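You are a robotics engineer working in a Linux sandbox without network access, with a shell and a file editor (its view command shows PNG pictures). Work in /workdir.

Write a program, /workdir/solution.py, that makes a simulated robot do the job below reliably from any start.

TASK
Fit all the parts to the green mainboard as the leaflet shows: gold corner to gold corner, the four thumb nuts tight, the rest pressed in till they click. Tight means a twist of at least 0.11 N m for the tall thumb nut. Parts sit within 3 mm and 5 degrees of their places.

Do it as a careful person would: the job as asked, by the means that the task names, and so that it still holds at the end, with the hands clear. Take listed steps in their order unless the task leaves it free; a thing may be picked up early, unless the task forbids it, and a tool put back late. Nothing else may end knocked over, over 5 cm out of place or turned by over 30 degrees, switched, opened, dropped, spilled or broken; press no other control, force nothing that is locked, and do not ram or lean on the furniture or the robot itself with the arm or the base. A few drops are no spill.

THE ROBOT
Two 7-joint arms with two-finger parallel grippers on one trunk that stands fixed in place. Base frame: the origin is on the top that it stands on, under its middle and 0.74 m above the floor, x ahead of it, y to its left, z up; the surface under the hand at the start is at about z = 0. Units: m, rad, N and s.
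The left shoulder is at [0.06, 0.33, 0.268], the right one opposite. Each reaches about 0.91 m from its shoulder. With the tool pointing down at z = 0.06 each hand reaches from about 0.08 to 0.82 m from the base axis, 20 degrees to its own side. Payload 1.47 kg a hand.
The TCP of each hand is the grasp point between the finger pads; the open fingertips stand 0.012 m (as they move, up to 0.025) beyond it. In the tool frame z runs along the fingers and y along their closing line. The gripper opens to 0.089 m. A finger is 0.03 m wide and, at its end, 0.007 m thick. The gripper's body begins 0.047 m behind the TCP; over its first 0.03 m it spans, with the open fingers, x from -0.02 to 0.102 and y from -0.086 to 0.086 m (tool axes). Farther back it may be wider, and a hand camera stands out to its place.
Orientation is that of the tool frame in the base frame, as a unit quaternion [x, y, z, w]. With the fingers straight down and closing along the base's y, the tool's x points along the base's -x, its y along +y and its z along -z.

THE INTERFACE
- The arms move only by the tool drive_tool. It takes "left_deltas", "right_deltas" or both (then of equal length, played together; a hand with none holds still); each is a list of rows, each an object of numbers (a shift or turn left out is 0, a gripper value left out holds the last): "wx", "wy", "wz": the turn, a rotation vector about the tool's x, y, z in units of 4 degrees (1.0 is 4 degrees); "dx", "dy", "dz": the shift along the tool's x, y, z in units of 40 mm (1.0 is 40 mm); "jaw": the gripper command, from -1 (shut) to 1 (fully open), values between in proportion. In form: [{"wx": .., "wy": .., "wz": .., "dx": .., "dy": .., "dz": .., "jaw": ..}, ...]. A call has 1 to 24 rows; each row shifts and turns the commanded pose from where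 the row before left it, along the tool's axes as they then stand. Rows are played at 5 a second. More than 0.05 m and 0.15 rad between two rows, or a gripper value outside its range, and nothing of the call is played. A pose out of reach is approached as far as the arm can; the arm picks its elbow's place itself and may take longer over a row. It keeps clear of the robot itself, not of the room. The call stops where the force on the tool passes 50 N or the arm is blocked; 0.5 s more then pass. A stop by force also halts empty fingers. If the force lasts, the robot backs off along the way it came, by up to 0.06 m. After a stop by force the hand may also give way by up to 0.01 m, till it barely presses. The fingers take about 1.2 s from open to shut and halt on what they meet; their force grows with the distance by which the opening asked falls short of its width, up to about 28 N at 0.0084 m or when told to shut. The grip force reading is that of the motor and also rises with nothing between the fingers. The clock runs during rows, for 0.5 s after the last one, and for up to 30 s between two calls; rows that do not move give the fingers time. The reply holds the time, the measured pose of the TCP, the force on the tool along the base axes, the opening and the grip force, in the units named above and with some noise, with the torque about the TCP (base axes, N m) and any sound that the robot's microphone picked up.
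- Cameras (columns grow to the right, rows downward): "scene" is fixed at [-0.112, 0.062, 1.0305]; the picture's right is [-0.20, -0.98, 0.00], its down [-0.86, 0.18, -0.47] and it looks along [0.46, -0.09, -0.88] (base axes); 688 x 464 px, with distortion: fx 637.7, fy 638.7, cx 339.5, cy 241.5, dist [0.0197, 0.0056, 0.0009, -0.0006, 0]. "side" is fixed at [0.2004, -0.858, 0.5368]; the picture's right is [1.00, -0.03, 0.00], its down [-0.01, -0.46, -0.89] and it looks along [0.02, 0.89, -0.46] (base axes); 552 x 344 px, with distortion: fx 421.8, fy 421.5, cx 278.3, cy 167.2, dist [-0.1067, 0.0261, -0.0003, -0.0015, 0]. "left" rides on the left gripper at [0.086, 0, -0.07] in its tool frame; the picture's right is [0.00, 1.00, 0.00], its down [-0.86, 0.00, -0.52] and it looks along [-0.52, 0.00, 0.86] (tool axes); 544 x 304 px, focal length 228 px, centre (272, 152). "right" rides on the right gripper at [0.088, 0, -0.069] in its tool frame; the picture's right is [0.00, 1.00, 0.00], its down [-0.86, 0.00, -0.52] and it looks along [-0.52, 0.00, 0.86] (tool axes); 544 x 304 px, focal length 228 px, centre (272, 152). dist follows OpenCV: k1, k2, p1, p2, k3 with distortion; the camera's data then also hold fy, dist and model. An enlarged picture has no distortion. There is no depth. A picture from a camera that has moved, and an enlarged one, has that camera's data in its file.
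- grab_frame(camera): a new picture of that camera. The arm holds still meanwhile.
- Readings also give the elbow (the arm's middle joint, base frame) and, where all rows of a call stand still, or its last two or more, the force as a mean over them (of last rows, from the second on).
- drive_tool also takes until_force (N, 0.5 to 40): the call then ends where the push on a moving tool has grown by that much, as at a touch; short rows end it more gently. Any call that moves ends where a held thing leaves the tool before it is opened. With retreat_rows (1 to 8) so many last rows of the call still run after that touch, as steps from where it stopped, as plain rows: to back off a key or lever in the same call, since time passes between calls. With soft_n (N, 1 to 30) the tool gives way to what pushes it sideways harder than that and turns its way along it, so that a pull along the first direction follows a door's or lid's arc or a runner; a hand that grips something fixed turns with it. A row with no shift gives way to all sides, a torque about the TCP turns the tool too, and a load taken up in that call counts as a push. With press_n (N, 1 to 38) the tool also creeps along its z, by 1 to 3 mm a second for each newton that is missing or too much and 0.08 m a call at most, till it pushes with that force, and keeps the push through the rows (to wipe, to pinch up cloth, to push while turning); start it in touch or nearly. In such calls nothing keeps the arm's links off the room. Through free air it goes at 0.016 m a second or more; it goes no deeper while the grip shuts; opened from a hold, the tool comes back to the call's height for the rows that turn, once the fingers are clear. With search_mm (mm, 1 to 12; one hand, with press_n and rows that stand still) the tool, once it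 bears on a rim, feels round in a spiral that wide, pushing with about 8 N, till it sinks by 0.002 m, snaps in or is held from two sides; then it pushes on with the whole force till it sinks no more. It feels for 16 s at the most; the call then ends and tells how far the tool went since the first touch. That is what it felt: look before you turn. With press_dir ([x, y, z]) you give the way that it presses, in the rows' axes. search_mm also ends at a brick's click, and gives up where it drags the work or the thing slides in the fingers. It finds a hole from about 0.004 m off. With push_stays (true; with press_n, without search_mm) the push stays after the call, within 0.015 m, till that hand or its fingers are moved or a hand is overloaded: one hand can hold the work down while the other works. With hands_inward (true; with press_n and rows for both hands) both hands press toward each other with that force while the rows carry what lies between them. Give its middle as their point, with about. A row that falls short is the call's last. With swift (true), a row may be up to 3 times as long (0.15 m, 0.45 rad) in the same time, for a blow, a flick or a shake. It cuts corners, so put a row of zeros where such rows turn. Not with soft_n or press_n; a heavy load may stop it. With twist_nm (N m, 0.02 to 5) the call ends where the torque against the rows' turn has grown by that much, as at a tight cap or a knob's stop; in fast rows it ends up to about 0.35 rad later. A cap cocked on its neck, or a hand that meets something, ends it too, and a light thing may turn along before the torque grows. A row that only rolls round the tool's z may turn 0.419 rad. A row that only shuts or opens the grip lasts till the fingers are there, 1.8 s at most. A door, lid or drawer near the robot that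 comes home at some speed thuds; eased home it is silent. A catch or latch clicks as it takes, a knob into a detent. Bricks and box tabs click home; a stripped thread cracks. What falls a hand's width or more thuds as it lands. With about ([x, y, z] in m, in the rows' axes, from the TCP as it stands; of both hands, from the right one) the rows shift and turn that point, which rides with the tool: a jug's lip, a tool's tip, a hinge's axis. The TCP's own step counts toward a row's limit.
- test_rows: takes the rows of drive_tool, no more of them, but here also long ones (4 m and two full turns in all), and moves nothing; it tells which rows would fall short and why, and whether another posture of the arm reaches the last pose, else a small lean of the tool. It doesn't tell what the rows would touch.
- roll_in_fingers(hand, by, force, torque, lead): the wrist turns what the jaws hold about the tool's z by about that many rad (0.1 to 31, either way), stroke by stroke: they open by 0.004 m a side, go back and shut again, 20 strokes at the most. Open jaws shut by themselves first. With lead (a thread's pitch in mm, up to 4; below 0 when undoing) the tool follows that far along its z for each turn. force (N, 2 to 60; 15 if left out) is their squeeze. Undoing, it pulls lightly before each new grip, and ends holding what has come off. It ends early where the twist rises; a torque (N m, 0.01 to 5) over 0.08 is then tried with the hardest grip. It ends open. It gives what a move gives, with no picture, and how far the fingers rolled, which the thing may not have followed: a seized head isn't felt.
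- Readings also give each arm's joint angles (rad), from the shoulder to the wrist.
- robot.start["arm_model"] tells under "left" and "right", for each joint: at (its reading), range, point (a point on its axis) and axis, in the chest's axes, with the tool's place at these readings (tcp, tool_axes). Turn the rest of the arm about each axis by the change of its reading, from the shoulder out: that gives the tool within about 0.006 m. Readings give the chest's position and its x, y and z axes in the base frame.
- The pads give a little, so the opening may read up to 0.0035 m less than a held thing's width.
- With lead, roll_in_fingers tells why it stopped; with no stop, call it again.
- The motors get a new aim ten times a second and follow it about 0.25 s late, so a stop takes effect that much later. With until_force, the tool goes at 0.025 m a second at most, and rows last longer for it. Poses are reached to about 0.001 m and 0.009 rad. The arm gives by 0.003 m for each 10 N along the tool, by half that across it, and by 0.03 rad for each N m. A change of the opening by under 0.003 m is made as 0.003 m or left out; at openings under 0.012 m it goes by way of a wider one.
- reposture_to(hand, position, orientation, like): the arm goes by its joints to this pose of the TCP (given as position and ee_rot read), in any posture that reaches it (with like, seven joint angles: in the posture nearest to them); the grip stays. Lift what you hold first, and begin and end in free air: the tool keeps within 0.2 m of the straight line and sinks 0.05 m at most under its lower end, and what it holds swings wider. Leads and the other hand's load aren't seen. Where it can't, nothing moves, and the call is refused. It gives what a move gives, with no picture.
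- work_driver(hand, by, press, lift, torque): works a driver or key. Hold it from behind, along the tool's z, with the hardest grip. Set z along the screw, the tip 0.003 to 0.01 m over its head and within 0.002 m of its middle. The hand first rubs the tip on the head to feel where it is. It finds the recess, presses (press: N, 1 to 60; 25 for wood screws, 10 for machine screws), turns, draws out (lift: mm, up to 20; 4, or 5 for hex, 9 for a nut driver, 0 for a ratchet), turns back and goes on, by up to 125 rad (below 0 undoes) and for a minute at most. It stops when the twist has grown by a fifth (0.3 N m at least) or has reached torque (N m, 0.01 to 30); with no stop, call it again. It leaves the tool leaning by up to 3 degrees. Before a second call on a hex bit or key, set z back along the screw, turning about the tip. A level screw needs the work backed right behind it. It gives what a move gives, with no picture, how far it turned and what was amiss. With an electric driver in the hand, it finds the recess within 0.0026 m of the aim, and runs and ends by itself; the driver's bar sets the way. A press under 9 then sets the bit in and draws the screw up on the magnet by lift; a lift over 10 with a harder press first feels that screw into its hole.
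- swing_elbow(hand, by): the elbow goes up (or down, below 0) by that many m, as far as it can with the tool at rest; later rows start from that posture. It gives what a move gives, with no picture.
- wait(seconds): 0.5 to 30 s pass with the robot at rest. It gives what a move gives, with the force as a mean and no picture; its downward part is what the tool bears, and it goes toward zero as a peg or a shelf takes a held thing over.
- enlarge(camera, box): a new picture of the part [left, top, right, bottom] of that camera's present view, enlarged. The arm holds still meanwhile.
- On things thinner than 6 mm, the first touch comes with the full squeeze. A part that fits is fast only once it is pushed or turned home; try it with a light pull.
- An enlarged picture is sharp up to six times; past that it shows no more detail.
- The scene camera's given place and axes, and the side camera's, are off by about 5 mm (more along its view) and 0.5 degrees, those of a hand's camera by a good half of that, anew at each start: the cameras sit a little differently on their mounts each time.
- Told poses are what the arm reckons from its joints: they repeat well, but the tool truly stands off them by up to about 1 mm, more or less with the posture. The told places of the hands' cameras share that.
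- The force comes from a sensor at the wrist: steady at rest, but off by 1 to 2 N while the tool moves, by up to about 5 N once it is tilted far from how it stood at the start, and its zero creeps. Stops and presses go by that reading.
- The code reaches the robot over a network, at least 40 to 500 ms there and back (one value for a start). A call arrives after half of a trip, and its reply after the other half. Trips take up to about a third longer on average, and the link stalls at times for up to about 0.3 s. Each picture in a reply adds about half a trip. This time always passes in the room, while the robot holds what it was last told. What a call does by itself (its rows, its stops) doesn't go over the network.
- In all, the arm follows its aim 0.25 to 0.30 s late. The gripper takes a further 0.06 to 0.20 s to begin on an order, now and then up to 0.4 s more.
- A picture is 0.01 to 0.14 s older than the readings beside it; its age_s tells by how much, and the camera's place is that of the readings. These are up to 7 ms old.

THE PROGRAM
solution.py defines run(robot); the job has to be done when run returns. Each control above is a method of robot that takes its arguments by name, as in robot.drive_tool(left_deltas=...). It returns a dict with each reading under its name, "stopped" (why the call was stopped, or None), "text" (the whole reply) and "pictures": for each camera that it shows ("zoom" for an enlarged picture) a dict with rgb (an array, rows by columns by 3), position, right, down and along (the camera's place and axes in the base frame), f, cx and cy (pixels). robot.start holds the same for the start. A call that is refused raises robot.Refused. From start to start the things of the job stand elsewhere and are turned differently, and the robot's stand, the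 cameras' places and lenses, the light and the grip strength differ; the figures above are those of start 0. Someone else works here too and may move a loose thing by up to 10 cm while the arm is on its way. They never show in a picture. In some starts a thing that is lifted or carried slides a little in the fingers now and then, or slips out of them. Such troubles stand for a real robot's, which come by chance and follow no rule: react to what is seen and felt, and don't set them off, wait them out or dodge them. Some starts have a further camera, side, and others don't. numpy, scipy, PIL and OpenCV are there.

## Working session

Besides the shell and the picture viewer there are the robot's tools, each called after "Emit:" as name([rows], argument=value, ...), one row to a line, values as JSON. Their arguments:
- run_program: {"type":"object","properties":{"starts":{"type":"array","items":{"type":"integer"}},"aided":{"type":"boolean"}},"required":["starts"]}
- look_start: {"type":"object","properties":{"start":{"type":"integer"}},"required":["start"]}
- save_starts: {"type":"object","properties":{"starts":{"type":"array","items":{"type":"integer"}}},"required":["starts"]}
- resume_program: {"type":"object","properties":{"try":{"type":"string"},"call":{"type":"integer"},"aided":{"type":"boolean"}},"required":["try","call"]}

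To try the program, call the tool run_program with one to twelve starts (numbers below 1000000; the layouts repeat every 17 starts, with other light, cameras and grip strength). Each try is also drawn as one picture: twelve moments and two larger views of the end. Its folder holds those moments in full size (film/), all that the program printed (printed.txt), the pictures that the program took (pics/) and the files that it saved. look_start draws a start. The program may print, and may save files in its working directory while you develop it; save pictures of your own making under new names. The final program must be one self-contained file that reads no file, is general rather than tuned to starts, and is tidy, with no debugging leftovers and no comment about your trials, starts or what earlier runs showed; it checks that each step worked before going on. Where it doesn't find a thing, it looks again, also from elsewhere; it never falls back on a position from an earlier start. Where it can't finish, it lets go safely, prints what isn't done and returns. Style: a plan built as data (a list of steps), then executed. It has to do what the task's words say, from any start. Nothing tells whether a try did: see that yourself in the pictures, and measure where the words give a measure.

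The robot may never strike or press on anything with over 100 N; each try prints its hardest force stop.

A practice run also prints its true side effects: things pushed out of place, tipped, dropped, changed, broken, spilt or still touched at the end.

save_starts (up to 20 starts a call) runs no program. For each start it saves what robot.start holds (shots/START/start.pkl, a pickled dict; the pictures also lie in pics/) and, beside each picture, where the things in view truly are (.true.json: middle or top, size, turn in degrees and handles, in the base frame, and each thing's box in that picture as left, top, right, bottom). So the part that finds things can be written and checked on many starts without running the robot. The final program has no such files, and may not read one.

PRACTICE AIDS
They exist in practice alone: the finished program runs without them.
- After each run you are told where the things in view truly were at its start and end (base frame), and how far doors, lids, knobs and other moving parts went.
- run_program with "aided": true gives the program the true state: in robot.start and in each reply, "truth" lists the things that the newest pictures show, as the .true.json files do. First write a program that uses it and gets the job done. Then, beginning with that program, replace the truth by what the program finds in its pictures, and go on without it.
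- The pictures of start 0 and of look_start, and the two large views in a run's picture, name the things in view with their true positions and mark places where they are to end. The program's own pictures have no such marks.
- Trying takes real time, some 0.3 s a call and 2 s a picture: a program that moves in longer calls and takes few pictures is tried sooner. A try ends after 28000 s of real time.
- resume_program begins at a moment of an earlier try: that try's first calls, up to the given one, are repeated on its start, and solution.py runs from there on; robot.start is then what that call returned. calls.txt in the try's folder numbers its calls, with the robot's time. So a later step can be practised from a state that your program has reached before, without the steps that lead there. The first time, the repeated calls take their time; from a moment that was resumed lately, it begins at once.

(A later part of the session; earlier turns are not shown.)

View /workdir/v/a.png

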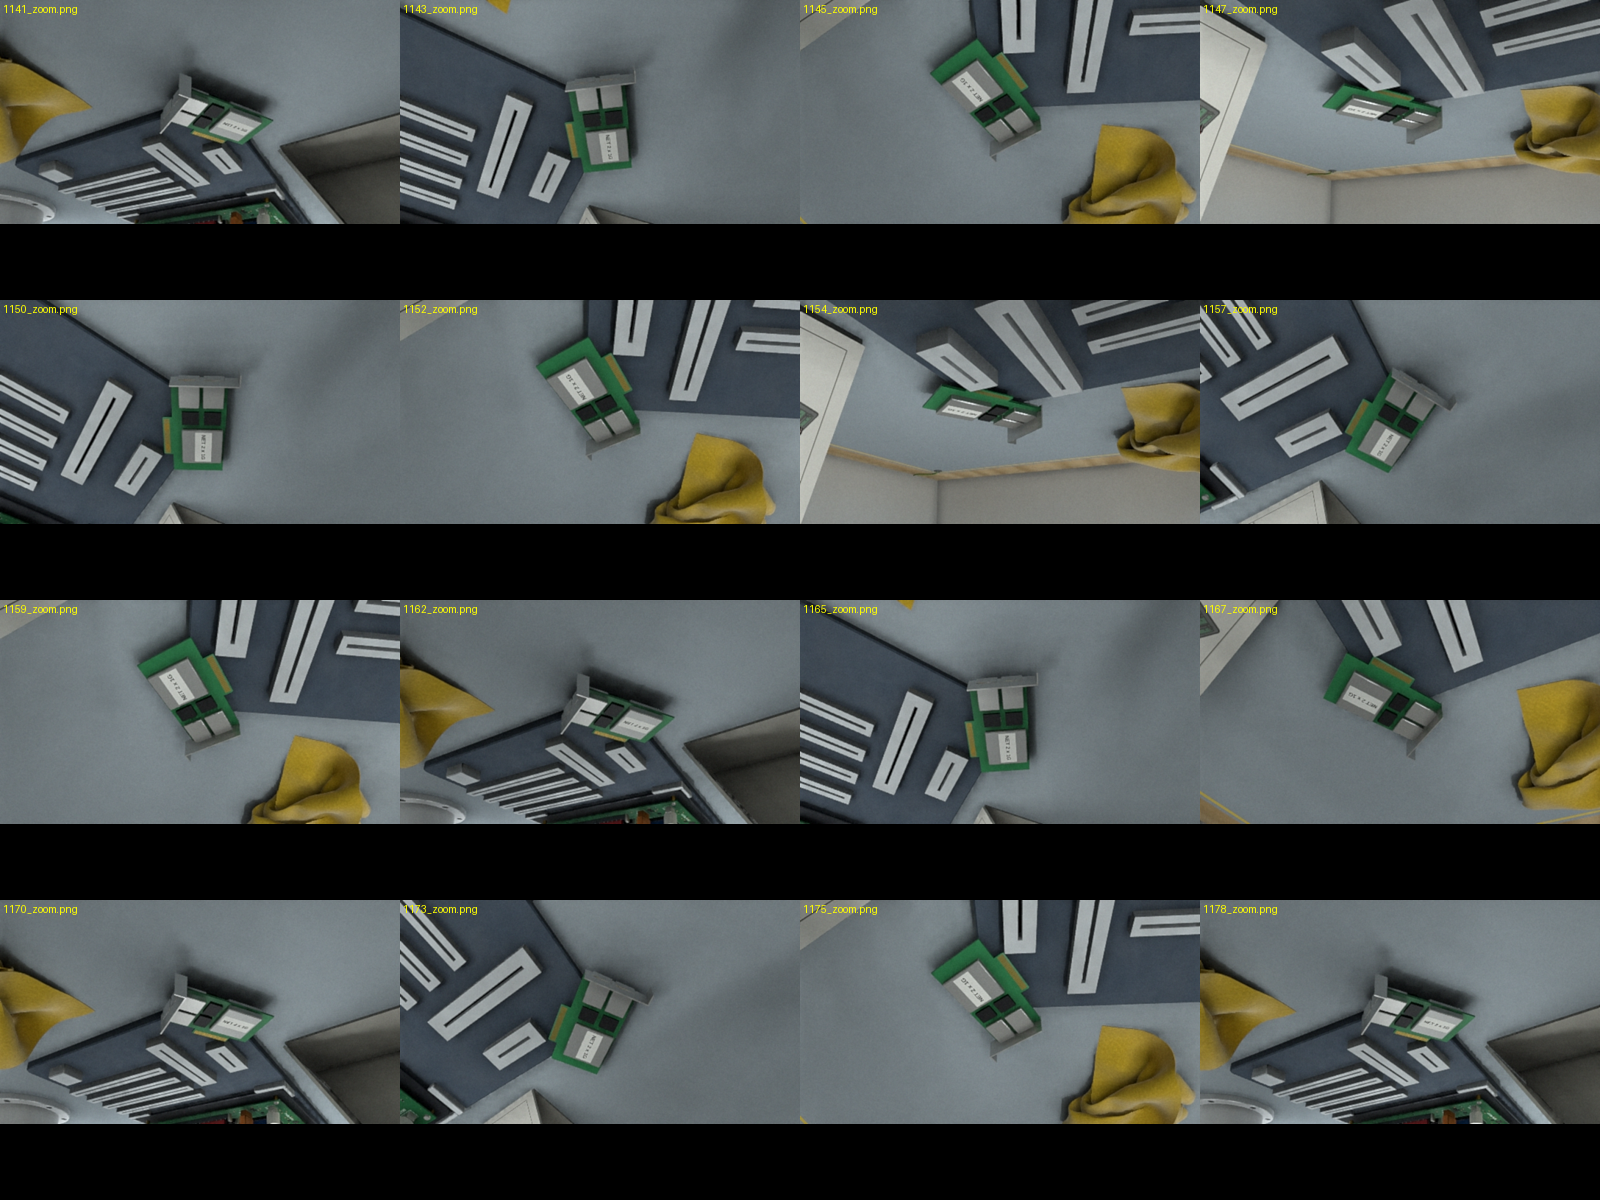

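```bash
cd /workdir; cat build.py; ls; ls runs | tail -32 | tr '\n' ' '
```

```text
"""build.py [final] [extra dev files...]"""
import sys,glob,re
args=sys.argv[1:]; final='final' in args
parts=[open(f).read() for f in sorted(glob.glob('/workdir/src/*.py'))]
if final:
    s='\n\n'.join(parts); s=''.join(l for l in s.splitlines(True) if not l.rstrip().endswith('# DEV'))
else:
    s='\n\n'.join(parts[:2]+[open('/workdir/dev/devlog.py').read()]+parts[2:]+[open(f).read() for f in args])
open('/workdir/solution.py','w').write(s); compile(s,'solution.py','exec'); print(len(s.splitlines()),'lines')
audit.py
ba.py
build.py
cal.pkl
cal14.pkl
d_beep.py
d_board.py
d_cu.py
d_fix.py
d_key.py
d_parts.py
dev
dims.py
ed.py
fake.py
final_026.py
geo.py
go.sh
lg.sh
lib.py
log.txt
mont.py
mounts.pkl
pics
runs
shots
show.py
solution.py
src
src_bak_019
src_bak_021
src_bak_023
src_bak_024
src_bak_025
src_ctx3
start0
t_all.py
t_balls.py
t_beep.py
t_board.py
t_cal.py
t_cand.py
t_col.py
t_dry.py
t_dry2.py
t_env.py
t_ep.py
t_events.py
t_false.py
t_fk.py
t_fview.py
t_g.py
t_grip.py
t_lab.py
t_leaf.py
t_m.py
t_merit.py
t_ov.py
t_pin.py
t_pin2.py
t_plan.py
t_push.py
t_route.py
t_scan.py
t_scan2.py
t_scanv.py
t_sink.py
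t_tr.py
t_unused.py
t_v.py
truth.py
v
views.py
023_start83 023_start84 024_start85 024_start88 024_start90 024_start91 024_start93 024_start94 024_start95 024_start96 024_start97 024_start98 025_start100 025_start101 025_start102 025_start103 025_start104 025_start105 025_start106 025_start107 025_start108 025_start109 026_start110 026_start111 026_start112 026_start113 026_start114 026_start115 026_start116 026_start117 026_start118 026_start119 
```

```bash
cd /workdir; cat src/62_survey.py; cat src/50_hands.py
```

```text
# ---------------------------------------------------------------------------
# Finding the board, and squaring the cameras up with it
# ---------------------------------------------------------------------------

def board_from_above(view):
    """The pose of the board in a picture of the whole bench, or None."""
    chart = Chart(view, (330, 0, PCB_TOP), 520, 3.0)
    _, T = chart.search(BOARD, [shift(330) @ turn(Z, a) for a in range(0, 360, 4)], detail=200)[0]
    T = fit(BOARD, T, [view], (10, 10, 0.01, 0.01, 0.01, 3), (4, 3, 2, 1.5), most=600)
    edges, colours, seen = judge(BOARD, T, [view])
    return T if edges > 0.4 and colours > 0.35 and seen > 0.8 else None


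def leaflet_from_above(view, board):
    """The pose of the leaflet that stands behind the board, or None."""
    chart = Chart(view, apply(board, (0, 260, 120)), 330, 3.0).cover([(MAT, board)])
    stances = [board @ shift(0, 190) @ turn(Z, a) @ LEAFLET_LEAN for a in range(-20, 21, 2)]
    fits = []
    for _, T in chart.search(LEAFLET, stances, 2, detail=160)[:12]:
        foot = view.cast(T[:3, 3], 0)
        fits.append(fit(LEAFLET, pose(T[:3, :3], foot), [view], (10, 10, 0.1, 0.7, 0.1, 3),
                        (4, 3, 2, 1.5), pivot=pose(board[:3, :3], foot)))
    best = max(fits, key=lambda T: judge(LEAFLET, T, [view])[0])
    return best if judge(LEAFLET, best, [view])[0] > 0.5 else None


def looked_at(view, z):
    return view.cast(view.eye + view.T[:3, :3] @ np.r_[(view.size / 2 - view.c) / view.f, 1], z)


def board_in(view, guess, near):
    """The pose of the board as one picture has it; near tells that the guess is close."""
    point = looked_at(view, PCB_TOP)
    if not near:
        guess = Chart(view, point, 130, 1.5).search(BOARD, [guess], detail=500)[0][1]
    return fit(BOARD, guess, [view], (4, 4, 6, 0.6, 0.6, 0.6),
               (3, 2, 1.2, 0.8, 0.5, 0.3)[2 * near:], pivot=pose(None, point), most=900)


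def square_up(shots, board):
    """From each hand's pictures of the board: its camera's error, its bias, and the board's pose."""
    def unpack(x):
        return ([(step_pose(v[:6]), v[6:]) for v in x[:18].reshape(2, 9)],
                board @ step_pose([x[18], x[19], 0, 0, 0, x[20]]))

    def correction(x, k, view):
        error, bias = unpack(x)[0][k]
        return shift(*bias) @ view.T @ error @ inverse(view.T)

    def misses(x):
        rows = [x[:18] / np.tile([3, 3, 3, 0.008, 0.008, 0.008, 0.6, 0.6, 0.45], 2)]
        for (k, view), T, point in zip(views, seen, points):
            D = correction(x, k, view) @ T @ inverse(unpack(x)[1])
            rows.append(np.r_[(apply(D, point) - point) / 0.3, rotvec(D[:3, :3]) / 0.002])
        return np.concatenate(rows)

    views = [(k, view) for k, own in enumerate(shots) for view in own]
    points = [looked_at(view, PCB_TOP) for _, view in views]
    x = np.zeros(21)
    for near in (False, True, True):
        seen = [board_in(view, inverse(correction(x, k, view)) @ unpack(x)[1], near) for k, view in views]
        x = least_squares(misses, x, loss="soft_l1", x_scale="jac").x
    say('CAL', np.sqrt((misses(x)[18:].reshape(-1,6)**2).mean(0))*[.3,.3,.3,.115,.115,.115], x[6:9], x[15:18], x[:3], x[9:12])  # DEV
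    if np.median(np.abs(misses(x))) > 1.5:
        raise Setback("the hand cameras' pictures of the board do not agree")
    return unpack(x)


def get_bearings(bench):
    """Find the board and what stands round it, and square all the cameras up with the board."""
    for hand in bench.hands:
        hand.slide(shift(z=max(400 - hand.pose[2, 3], 0)) @ hand.aim, step=30, rest=0)
    bench.fixtures = [(TRUNK, np.eye(4)), (UNSEEN, np.eye(4))]
    for place in range(len(WAITING_PLACES)):
        for hand in bench.hands:
            hand.stand_by(first=place)
        above = photograph(bench, None)
        board = board_from_above(above)
        leaflet = None if board is None else leaflet_from_above(above, board)
        if leaflet is not None:
            break
    if board is None:
        raise Setback("the mainboard is not to be seen")
    behind = (LEAFLET_ROOM, board) if leaflet is None else (LEAFLET, leaflet)
    bench.furnish(board, behind)
    bench.fixtures.append((PARTS_ROOM, board))
    shots = [[], []]
    for hand, views in zip(bench.hands, shots):
        for size, slant, x, y in ((250, 15, 0, 0), (130, 40, 30, -20), (130, 25, 0, 50),
                                  (130, 40, 30, -20), (130, 25, 0, 0)):
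            views.append(look(hand, apply(board, [(x, y, 65)]), size, views, slant))
        hand.stand_by()
    errors, true_board = square_up(shots, board)
    for hand, (error, bias) in zip(bench.hands, errors):
        hand.camera_error, hand.bias = hand.camera_error @ error, hand.bias + bias
        hand.aim = shift(*bias) @ hand.aim
    closer = photograph(bench, None, apply(board, (0, 0, PCB_TOP)), 260)
    amend = true_board @ inverse(
        fit(BOARD, board, [above, closer], (5, 5, 10, 0.6, 0.6, 0.6), (2, 1.2, 0.8, 0.5), most=900))
    bench.camera_error = bench.camera_error @ inverse(above.T) @ amend @ above.T
    above.T = amend @ above.T
    leaflet = leaflet_from_above(above, true_board)
    bench.furnish(true_board, behind if leaflet is None else (LEAFLET, leaflet))
# ---------------------------------------------------------------------------
# What is known of the bench, and moving the hands over it
# ---------------------------------------------------------------------------

CLEARANCE = 14.0
FLOOR = 40.0
STANDOFF = 55.0
NO_TOOL = np.zeros((0, 4))
WAITING_PLACES = ((340, 420, 380, 20, 0), (190, 600, 400, 65, 0), (40, 640, 400, 95, 0),
                  (330, 400, 600, 15, 45))
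WAITING_POSTURE = {"left": (-0.2, -0.6, -0.1, 2.1, 0, 1.6, 0), "right": (-0.5, -0.6, 0.1, 2.1, 0, 1.6, 0)}
JOINT_WEIGHTS = np.array([1.0, 1.0, 0.7, 0.7, 0.35, 0.35, 0.2])


class Setback(Exception):
    """Something did not go as planned, and the step has to be taken up afresh."""


@dataclass(eq=False)
class Part:
    """A part on the bench or in a hand.

    It has a step while it is at that step's socket; it is astray if it would not go home there.
    Misses and moves count how often it could not be taken, and how often it was put down.
    """
    kind: Kind
    pose: np.ndarray
    step: Step = None
    fast: bool = False
    astray: bool = False
    misses: int = 0
    moves: int = 0

    @property
    def centre(self):
        return apply(self.pose, self.kind.shape.centre)


class Bench:
    """The robot's last readings, and the things that have been seen on the bench."""

    def __init__(self, robot):
        self.robot, self.reply = robot, robot.start
        self.cameras = robot.start["pictures"]
        self.board = self.overview = None
        self.camera_error = np.eye(4)
        self.fixtures = [(TRUNK, np.eye(4))]
        self.parts, self.mirages, self.traces = [], [], []
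        self.hands = [Hand(self, side) for side in SIDES]
        self.rng = np.random.default_rng(0)

    def call(self, control, **arguments):
        CALLS[0] += 1  # DEV
        try:
            reply = getattr(self.robot, control)(**arguments)
        except self.robot.Refused as refusal:
            raise Setback(f"the robot refused {control}: {refusal}") from None
        self.reply = {**self.reply, **reply}
        for hand in self.hands:
            if hand.held:
                hand.held.pose = hand.pose @ hand.hold
        self.listen([line for line in reply["text"].splitlines() if line.startswith("heard")])
        return reply

    def listen(self, sounds):
        """A click tells that the part at the fingers has gone home, a pop that it has come out."""
        tips = np.array([apply(hand.pose, tip(hand.width) * Z) for hand in self.hands])
        for sound in re.findall("snap|click|pop", " ".join(sounds))[-1:]:
            parts = [p for p in self.parts if sound == "pop" or p.step and not p.fast]
            if parts:
                part = min(parts, key=lambda p: p.kind.body.distance(apply(inverse(p.pose), tips)).min())
                if part.step is None or part.step.fastening in ("click", "press"):
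                    part.fast = sound != "pop"

    def furnish(self, board, leaflet):
        self.board = board
        self.fixtures = [(TRUNK, np.eye(4)), leaflet] + [
            (shape, board) for shape in (BOARD, TRAY, MAT, PEDESTAL, HOLDERS, NEIGHBOURS, WALLS)]

    def things(self, but=()):
        return self.fixtures + [(p.kind.body, p.pose) for p in self.parts if p not in but]

    def obstacles(self, but=()):
        return self.things(but) + [(KEEP_OUT, np.eye(4))]

    def loose(self, kind=None):
        return [p for p in self.parts if p.step is None and kind in (None, p.kind)]

    def placed(self, step):
        """The part that is at this step's socket, or None."""
        return next((p for p in self.parts if p.step is step), None)

    def missing(self, kind):
        return sum(s.kind is kind for s in PLAN) - sum(p.kind is kind for p in self.parts)

    def lose(self, part, mirage=False):
        """Forget the part, but for the place at which to look for it first, or not to see it again."""
        self.parts.remove(part)
        self.traces.append((part.kind, part.centre))
        self.mirages += [(part.kind, part.centre)] * mirage

    def fooled(self, kind, point):
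        """Whether something at this point has been taken for a part of this kind before."""
        return any(k is kind and length((point - p)[:2]) < 15 for k, p in self.mirages)

    def level(self, point):
        """The height on which a thing would lie at this point."""
        x, y, _ = apply(inverse(self.board), point)
        return max((z for shape, z in ((MAT, 12), (TRAY, PCB_TOP), (PEDESTAL, 22))
                    if shape.distance(np.array([x, y, 10])) <= 0), default=0)


def moved_balls(T, shape):
    return np.c_[apply(T, shape.balls[:, :3]), shape.balls[:, 3]]


def apart(centres, radii, other_centres, other_radii):
    """For each set of spheres, its least distance from the other spheres."""
    squares = (dot(centres, centres)[..., None] + dot(other_centres, other_centres)[..., None, :]
               - 2 * centres @ other_centres.swapaxes(-1, -2))
    return (np.sqrt(np.abs(squares)) - radii[:, None] - other_radii).min((-1, -2))


class Hand:
    """One arm with its gripper and camera.

    Its aim is the pose that it was last told; its trail are the postures that it came by.
    """

    def __init__(self, bench, side):
        self.bench, self.side = bench, side
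        self.bias = np.zeros(3)
        self.camera_error = np.eye(4)
        self.held, self.hold, self.span, self.setbacks = None, None, 0.0, 0
        self.aim, self.trail, self.refused = self.pose, [], []

    def reading(self, name):
        return np.array(self.bench.reply[f"{self.side}_{name}"], float)

    @property
    def other(self):
        return self.bench.hands[1 - SIDES.index(self.side)]

    @property
    def pose(self):
        return pose(Rotation.from_quat(self.reading("ee_rot")).as_matrix(),
                    1000 * self.reading("position") + self.bias)

    @property
    def joints(self):
        return self.reading("joint angles")

    @property
    def width(self):
        return 1000 * float(self.reading("grip_width"))

    @property
    def tool_balls(self):
        """Spheres round the gripper and what it holds, in the tool's frame."""
        rows = gripper(self.width).balls
        return np.vstack([rows, moved_balls(self.hold, self.held.kind.body)]) if self.held else rows

    @property
    def shoulder(self):
        """The spheres round that part of the arm which is in the way even as it waits."""
        return tuple(column[:3] for column in self.balls(WAITING_POSTURE[self.side], NO_TOOL))

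    def balls(self, joints, tool=None):
        """Centres and radii of spheres round the arm and its tool."""
        tool = self.tool_balls if tool is None else tool
        frames = link_poses(self.side, joints)
        links = frames[..., BALL_LINKS, :3, :]
        centres = (links[..., :3] @ BALL_CENTRES[self.side][..., None])[..., 0] + links[..., 3]
        ends = tool[:, :3] @ frames[..., 6, :3, :3].swapaxes(-1, -2) + frames[..., 6, None, :3, 3]
        return np.concatenate([centres, ends], -2), np.r_[BALL_RADII, tool[:, 3]]

    def balls_at(self, *postures):
        """The spheres for all of these postures together."""
        return tuple(np.concatenate(column) for column in zip(*map(self.balls, postures)))

    def screens(self):
        """The shapes with which the arm and its gripper can stand in a camera's way."""
        links = Shape([rod(x, y, 1.7 * r, z - 0.8 * r, z + 0.8 * r)
                       for (x, y, z), r in zip(*self.balls(self.joints, NO_TOOL))])
        return [(links, np.eye(4)), (gripper(self.width), self.pose)]

    def clearance(self, joints, tool=None, partner=None, floor=0.0):
        """How much room each posture leaves; partner is the other arm's spheres."""
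        centres, radii = self.balls(joints, tool)
        points, size = centres[:, FOREARM], radii[FOREARM]
        room = np.minimum(nearness(points, self.bench.obstacles([self.held]), size + 2 * CLEARANCE),
                          points[..., 2] - floor)
        return np.minimum.reduce([
            (room - size).min(1), apart(centres, radii, *(partner or self.other.balls(self.other.joints))),
            apart(centres[:, WRIST], radii[WRIST], centres[:, UPPER_ARM], radii[UPPER_ARM])])

    def posture(self, T, near=None, tool=None, partner=None, room=CLEARANCE / 2):
        """The best free posture that puts the tool at T, and its cost; None if there is none."""
        start, pull = (self.joints, 0.04) if near is None else (near, 6.0)

        def rated(*last):
            q = postures(self.side, shift(*-self.bias) @ T, *last)
            return q, (strain(q) + pull * (((q - start) * JOINT_WEIGHTS) ** 2).sum(1)
                       + sum(3.0 * (np.abs(q - goal).max(1) < 0.3) for goal in self.refused))

        q, cost = rated()
        if near is not None and len(q):
            finer, costs = rated(q[cost.argmin(), 6] + np.arange(-12, 13) * 0.005)
            q, cost = np.vstack([q, finer[costs.argmin()]]), np.r_[cost, costs.min()]
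        best = np.argsort(cost)[:30:2] if near is None else np.argsort(cost)[:4]
        if not len(best):
            return None
        free = self.clearance(q[best], tool, partner)
        cost = np.where(free > room, cost[best] + np.maximum(1.5 * CLEARANCE - free, 0) / 20, np.inf)
        return (q[best[cost.argmin()]], cost.min()) if cost.min() < 8 else None

    def gate(self, T, joints, way, tool=None, partner=None):
        """The nearest pose from T along the way at which the tool is in free air, and its posture."""
        for reach in range(0, 101, 20):
            P = shift(*reach * way) @ T
            found = self.posture(P, joints, tool, partner, room=5)
            if found:
                return P, found[0]
        return None

    def waypoints(self, start, goal, partner):
        """Postures by which a route might lead, the likeliest first."""
        yield from (q for q in self.trail if np.abs(q - start).max() > 0.1)
        for q in (start, goal):
            T = shift(*self.bias) @ link_poses(self.side, q)[6]
            for way in (Z, -T[:3, 2], unit(Z - X), unit(Z + 2 * X)):
                found = [q]
                for far in (40, 100, 170, 240):
                    found = found and self.posture(shift(*far * way) @ T, found[0], partner=partner)
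                    yield from found[:1] if found else ()
            for share in (0.4, 1.0):
                yield np.r_[q[:4] + share * (WAITING_POSTURE[self.side][:4] - q[:4]), q[4:]]
        rng = self.bench.rng
        blends = start + np.clip(rng.uniform(-0.3, 1.3, (120, 1)), 0, 1) * (goal - start)
        yield from np.clip(blends + rng.normal(0, 0.35, (120, 7)) - 0.2 * np.eye(7)[1],
                           JOINT_LOW + 0.15, JOINT_HIGH - 0.15)

    def route(self, goal, effort=250, partner=None):
        """Postures that lead clear of everything from the present one to the goal, or None."""
        start = self.joints
        ends = link_poses(self.side, np.array([start, goal]))[:, 6]
        lowest = min((centres[:, 2] - radii).min() for centres, radii in map(self.balls, (start, goal)))
        floor = np.clip(lowest - CLEARANCE, 0, FLOOR)
        room = partial(self.clearance, partner=partner, floor=floor)
        slack = room(np.array([start, goal])) - 1

        def passable(a, b):
            way = np.linspace(a, b, 4 + int(45 * np.abs((b - a) * JOINT_WEIGHTS).sum()))
            tool = link_poses(self.side, way)[:, 6]
            gone = np.linalg.norm(tool[:, None, :3, 3] - ends[:, :3, 3], axis=-1)
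            needed = np.minimum(CLEARANCE, (slack + 0.12 * gone).min(1))
            return (room(way) > needed).all()

        if slack[1] < 0:
            return None
        if passable(start, goal):
            return [goal]
        if not effort:
            return None
        nodes = np.vstack([start, goal, *self.waypoints(start, goal, partner)])
        nodes = np.vstack([nodes[:2], nodes[2:][room(nodes[2:]) > CLEARANCE][:60]])
        lengths = np.linalg.norm((nodes[:, None] - nodes) * JOINT_WEIGHTS, axis=-1) + 0.3
        lengths[0, 1] = lengths[1, 0] = 0
        checked = set()
        for _ in range(effort):
            before = dijkstra(lengths, indices=1, return_predecessors=True)[1]
            path = [0]
            while before[path[-1]] >= 0:
                path.append(before[path[-1]])
            if len(path) == 1:
                break
            for edge in zip(path, path[1:]):
                if edge not in checked and not passable(*nodes[list(edge)]):
                    lengths[edge] = lengths[edge[::-1]] = 0
                    break
                checked.add(edge)
            else:
                return list(nodes[path[1:]])
        return None

    def swing(self, goal, T=None, halvings=2):
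        """Go straight by the joints, in stretches that keep the tool near its line."""
        way = np.linspace(self.joints, goal, 15)
        tool = link_poses(self.side, way)[:, 6]
        p = tool[:, :3, 3]
        told = tool[-1] if T is None else shift(*-self.bias) @ T
        reply = None
        if (length(p - np.linspace(p[0], p[-1], 15)).max() < 110 and np.abs(goal - way[0])[:6].max() < 1.7
                and p[:, 2].min() > min(p[0, 2], p[-1, 2]) - 25):
            try:
                reply = self.bench.call(
                    "reposture_to", hand=self.side, position=(told[:3, 3] / 1000).tolist(),
                    orientation=Rotation.from_matrix(told[:3, :3]).as_quat().tolist(), like=goal.tolist())
            except Setback:
                say('REFUSED', self.side, halvings, way[0].round(3).tolist(), goal.round(3).tolist(), 'other', self.other.joints.round(3).tolist())  # DEV
                halvings -= 1
                if halvings < 0:
                    self.refused.append(goal)
                    raise
        if reply is None:
            self.swing(way[7], None, halvings)
            return self.swing(goal, T, halvings)
        self.settle(reply, shift(*self.bias) @ told)
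        if np.abs(self.joints - goal).max() > 0.15: say('OFF GOAL', (self.joints - goal).round(2))  # DEV
        if reply["stopped"]:
            raise Setback(f"the {self.side} arm was stopped: {reply['stopped']}")
        if length(self.balls(self.joints)[0] - self.balls(goal)[0]).max() > 90:
            self.refused.append(goal)
            raise Setback(f"the {self.side} arm has taken another posture than planned")

    def travel(self, T, route):
        """Go through free air along the route, which ends at the pose T."""
        self.trail = [self.joints, *route, *self.trail][:8]
        for q in route[:-1]:
            self.swing(q)
        self.swing(route[-1], T)

    def settle(self, reply, aim):
        """Note where a move has left the hand, and whether it still has its load."""
        stopped = reply["stopped"] or ""
        self.aim = self.pose if stopped and "row's line" not in stopped else aim
        log(self, reply, aim)  # DEV
        if self.held and ("left the tool" in stopped or self.width < 0.5 * self.span):
            part, self.held = self.held, None
            if part.step is None:
                self.bench.lose(part)
            raise Setback(f"the {part.kind.name} slipped out of the fingers")

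    def slide(self, T, step=12.0, rest=2, **options):
        """Move the tool along a straight line to T."""
        twist = rotvec(self.aim[:3, :3].T @ T[:3, :3])
        way = T[:3, 3] - self.aim[:3, 3]
        count = max(min(np.linalg.norm(way) / step, 24 - rest), np.linalg.norm(twist) / 0.05, 1)
        count = min(int(np.ceil(count)), 24 - rest)
        rows, R = [], self.aim[:3, :3]
        for _ in range(count):
            values = np.r_[R.T @ way / 40, np.degrees(twist) / 4] / count
            rows.append(dict(zip(("dx", "dy", "dz", "wx", "wy", "wz"), values.tolist())))
            R = R @ Rotation.from_rotvec(twist / count).as_matrix()
        reply = self.bench.call("drive_tool", **{f"{self.side}_deltas": rows + [{}] * rest}, **options)
        if reply["stopped"]:
            gone = unit(way) * (unit(way) @ (self.pose - self.aim)[:3, 3])
            T = self.pose if length(twist) > 0.03 else shift(*gone) @ self.aim
        self.settle(reply, T)

    def set_opening(self, width):
        jaw = float(np.clip(2 * width / FULL_OPENING - 1, -1, 1))
        self.settle(self.bench.call("drive_tool", **{f"{self.side}_deltas": [{"jaw": jaw}]}), self.aim)

    def enter(self, T, joints, way):
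        """Travel to the nearest free pose along the way from T; an idle other arm makes room."""
        other = self.other
        gate = self.gate(T, joints, way, partner=None if other.held else other.shoulder)
        for place in (0, 1, 3) if gate else ():
            if not other.held:
                with suppress(Setback):
                    other.stand_by(self.balls_at(joints, gate[1]), place)
            route = self.clearance(joints[None], NO_TOOL)[0] > 0 and self.route(gate[1])
            if route:
                return self.travel(gate[0], route)
        self.refused.append(joints)
        raise Setback(f"no room for the {self.side} hand to come near")

    def advance(self, T, **options):
        """Slide to T, ready to stop at a touch; tell whether the tool got there."""
        if distance(self.aim, T) > 0.1 or angle_between(self.aim, T) > 0.1:
            self.slide(T, **{"step": 4.0, "until_force": 7.0, **options})
        return distance(self.pose, T) < 3

    def adjust(self, T, **options):
        """Advance to where a new look at a held part calls for; a great turn needs a new plan."""
        if angle_between(self.aim, T) > 10:
            raise Setback("the part has turned in the fingers")
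        return self.advance(T, **options)

    def withdraw(self, least, way=None):
        """Back off along the way or the fingers, at least so far, into free air."""
        way = -self.pose[:3, 2] if way is None else way
        T = shift(*least * way) @ self.aim
        self.slide((self.gate(T, self.joints, way) or (T,))[0], step=8.0, rest=0)

    def let_go(self, opening):
        self.held = None
        self.set_opening(opening)
        self.withdraw(STANDOFF)

    def stand_by(self, partner=None, first=0, insist=True):
        """Take the arm out of the way, to its own side; if need be, an idle other arm goes first."""
        s = 1 if self.side == "left" else -1
        for x, y, z, yaw, pitch in WAITING_PLACES[first:]:
            T = shift(x, s * y, z) @ turn(Z, s * yaw) @ turn(Y, -pitch) @ turn(X, 180)
            found = self.posture(T, partner=partner, room=CLEARANCE)
            if found and np.abs(self.joints - found[0]).max() < 0.15:
                return
            route = found and self.route(found[0])
            if route:
                return self.travel(T, route)
        if insist and not self.other.held:
            self.other.stand_by(insist=False)
            return self.stand_by(partner, first, False)
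        raise Setback(f"no free way for the {self.side} arm to a place where it can wait")
```

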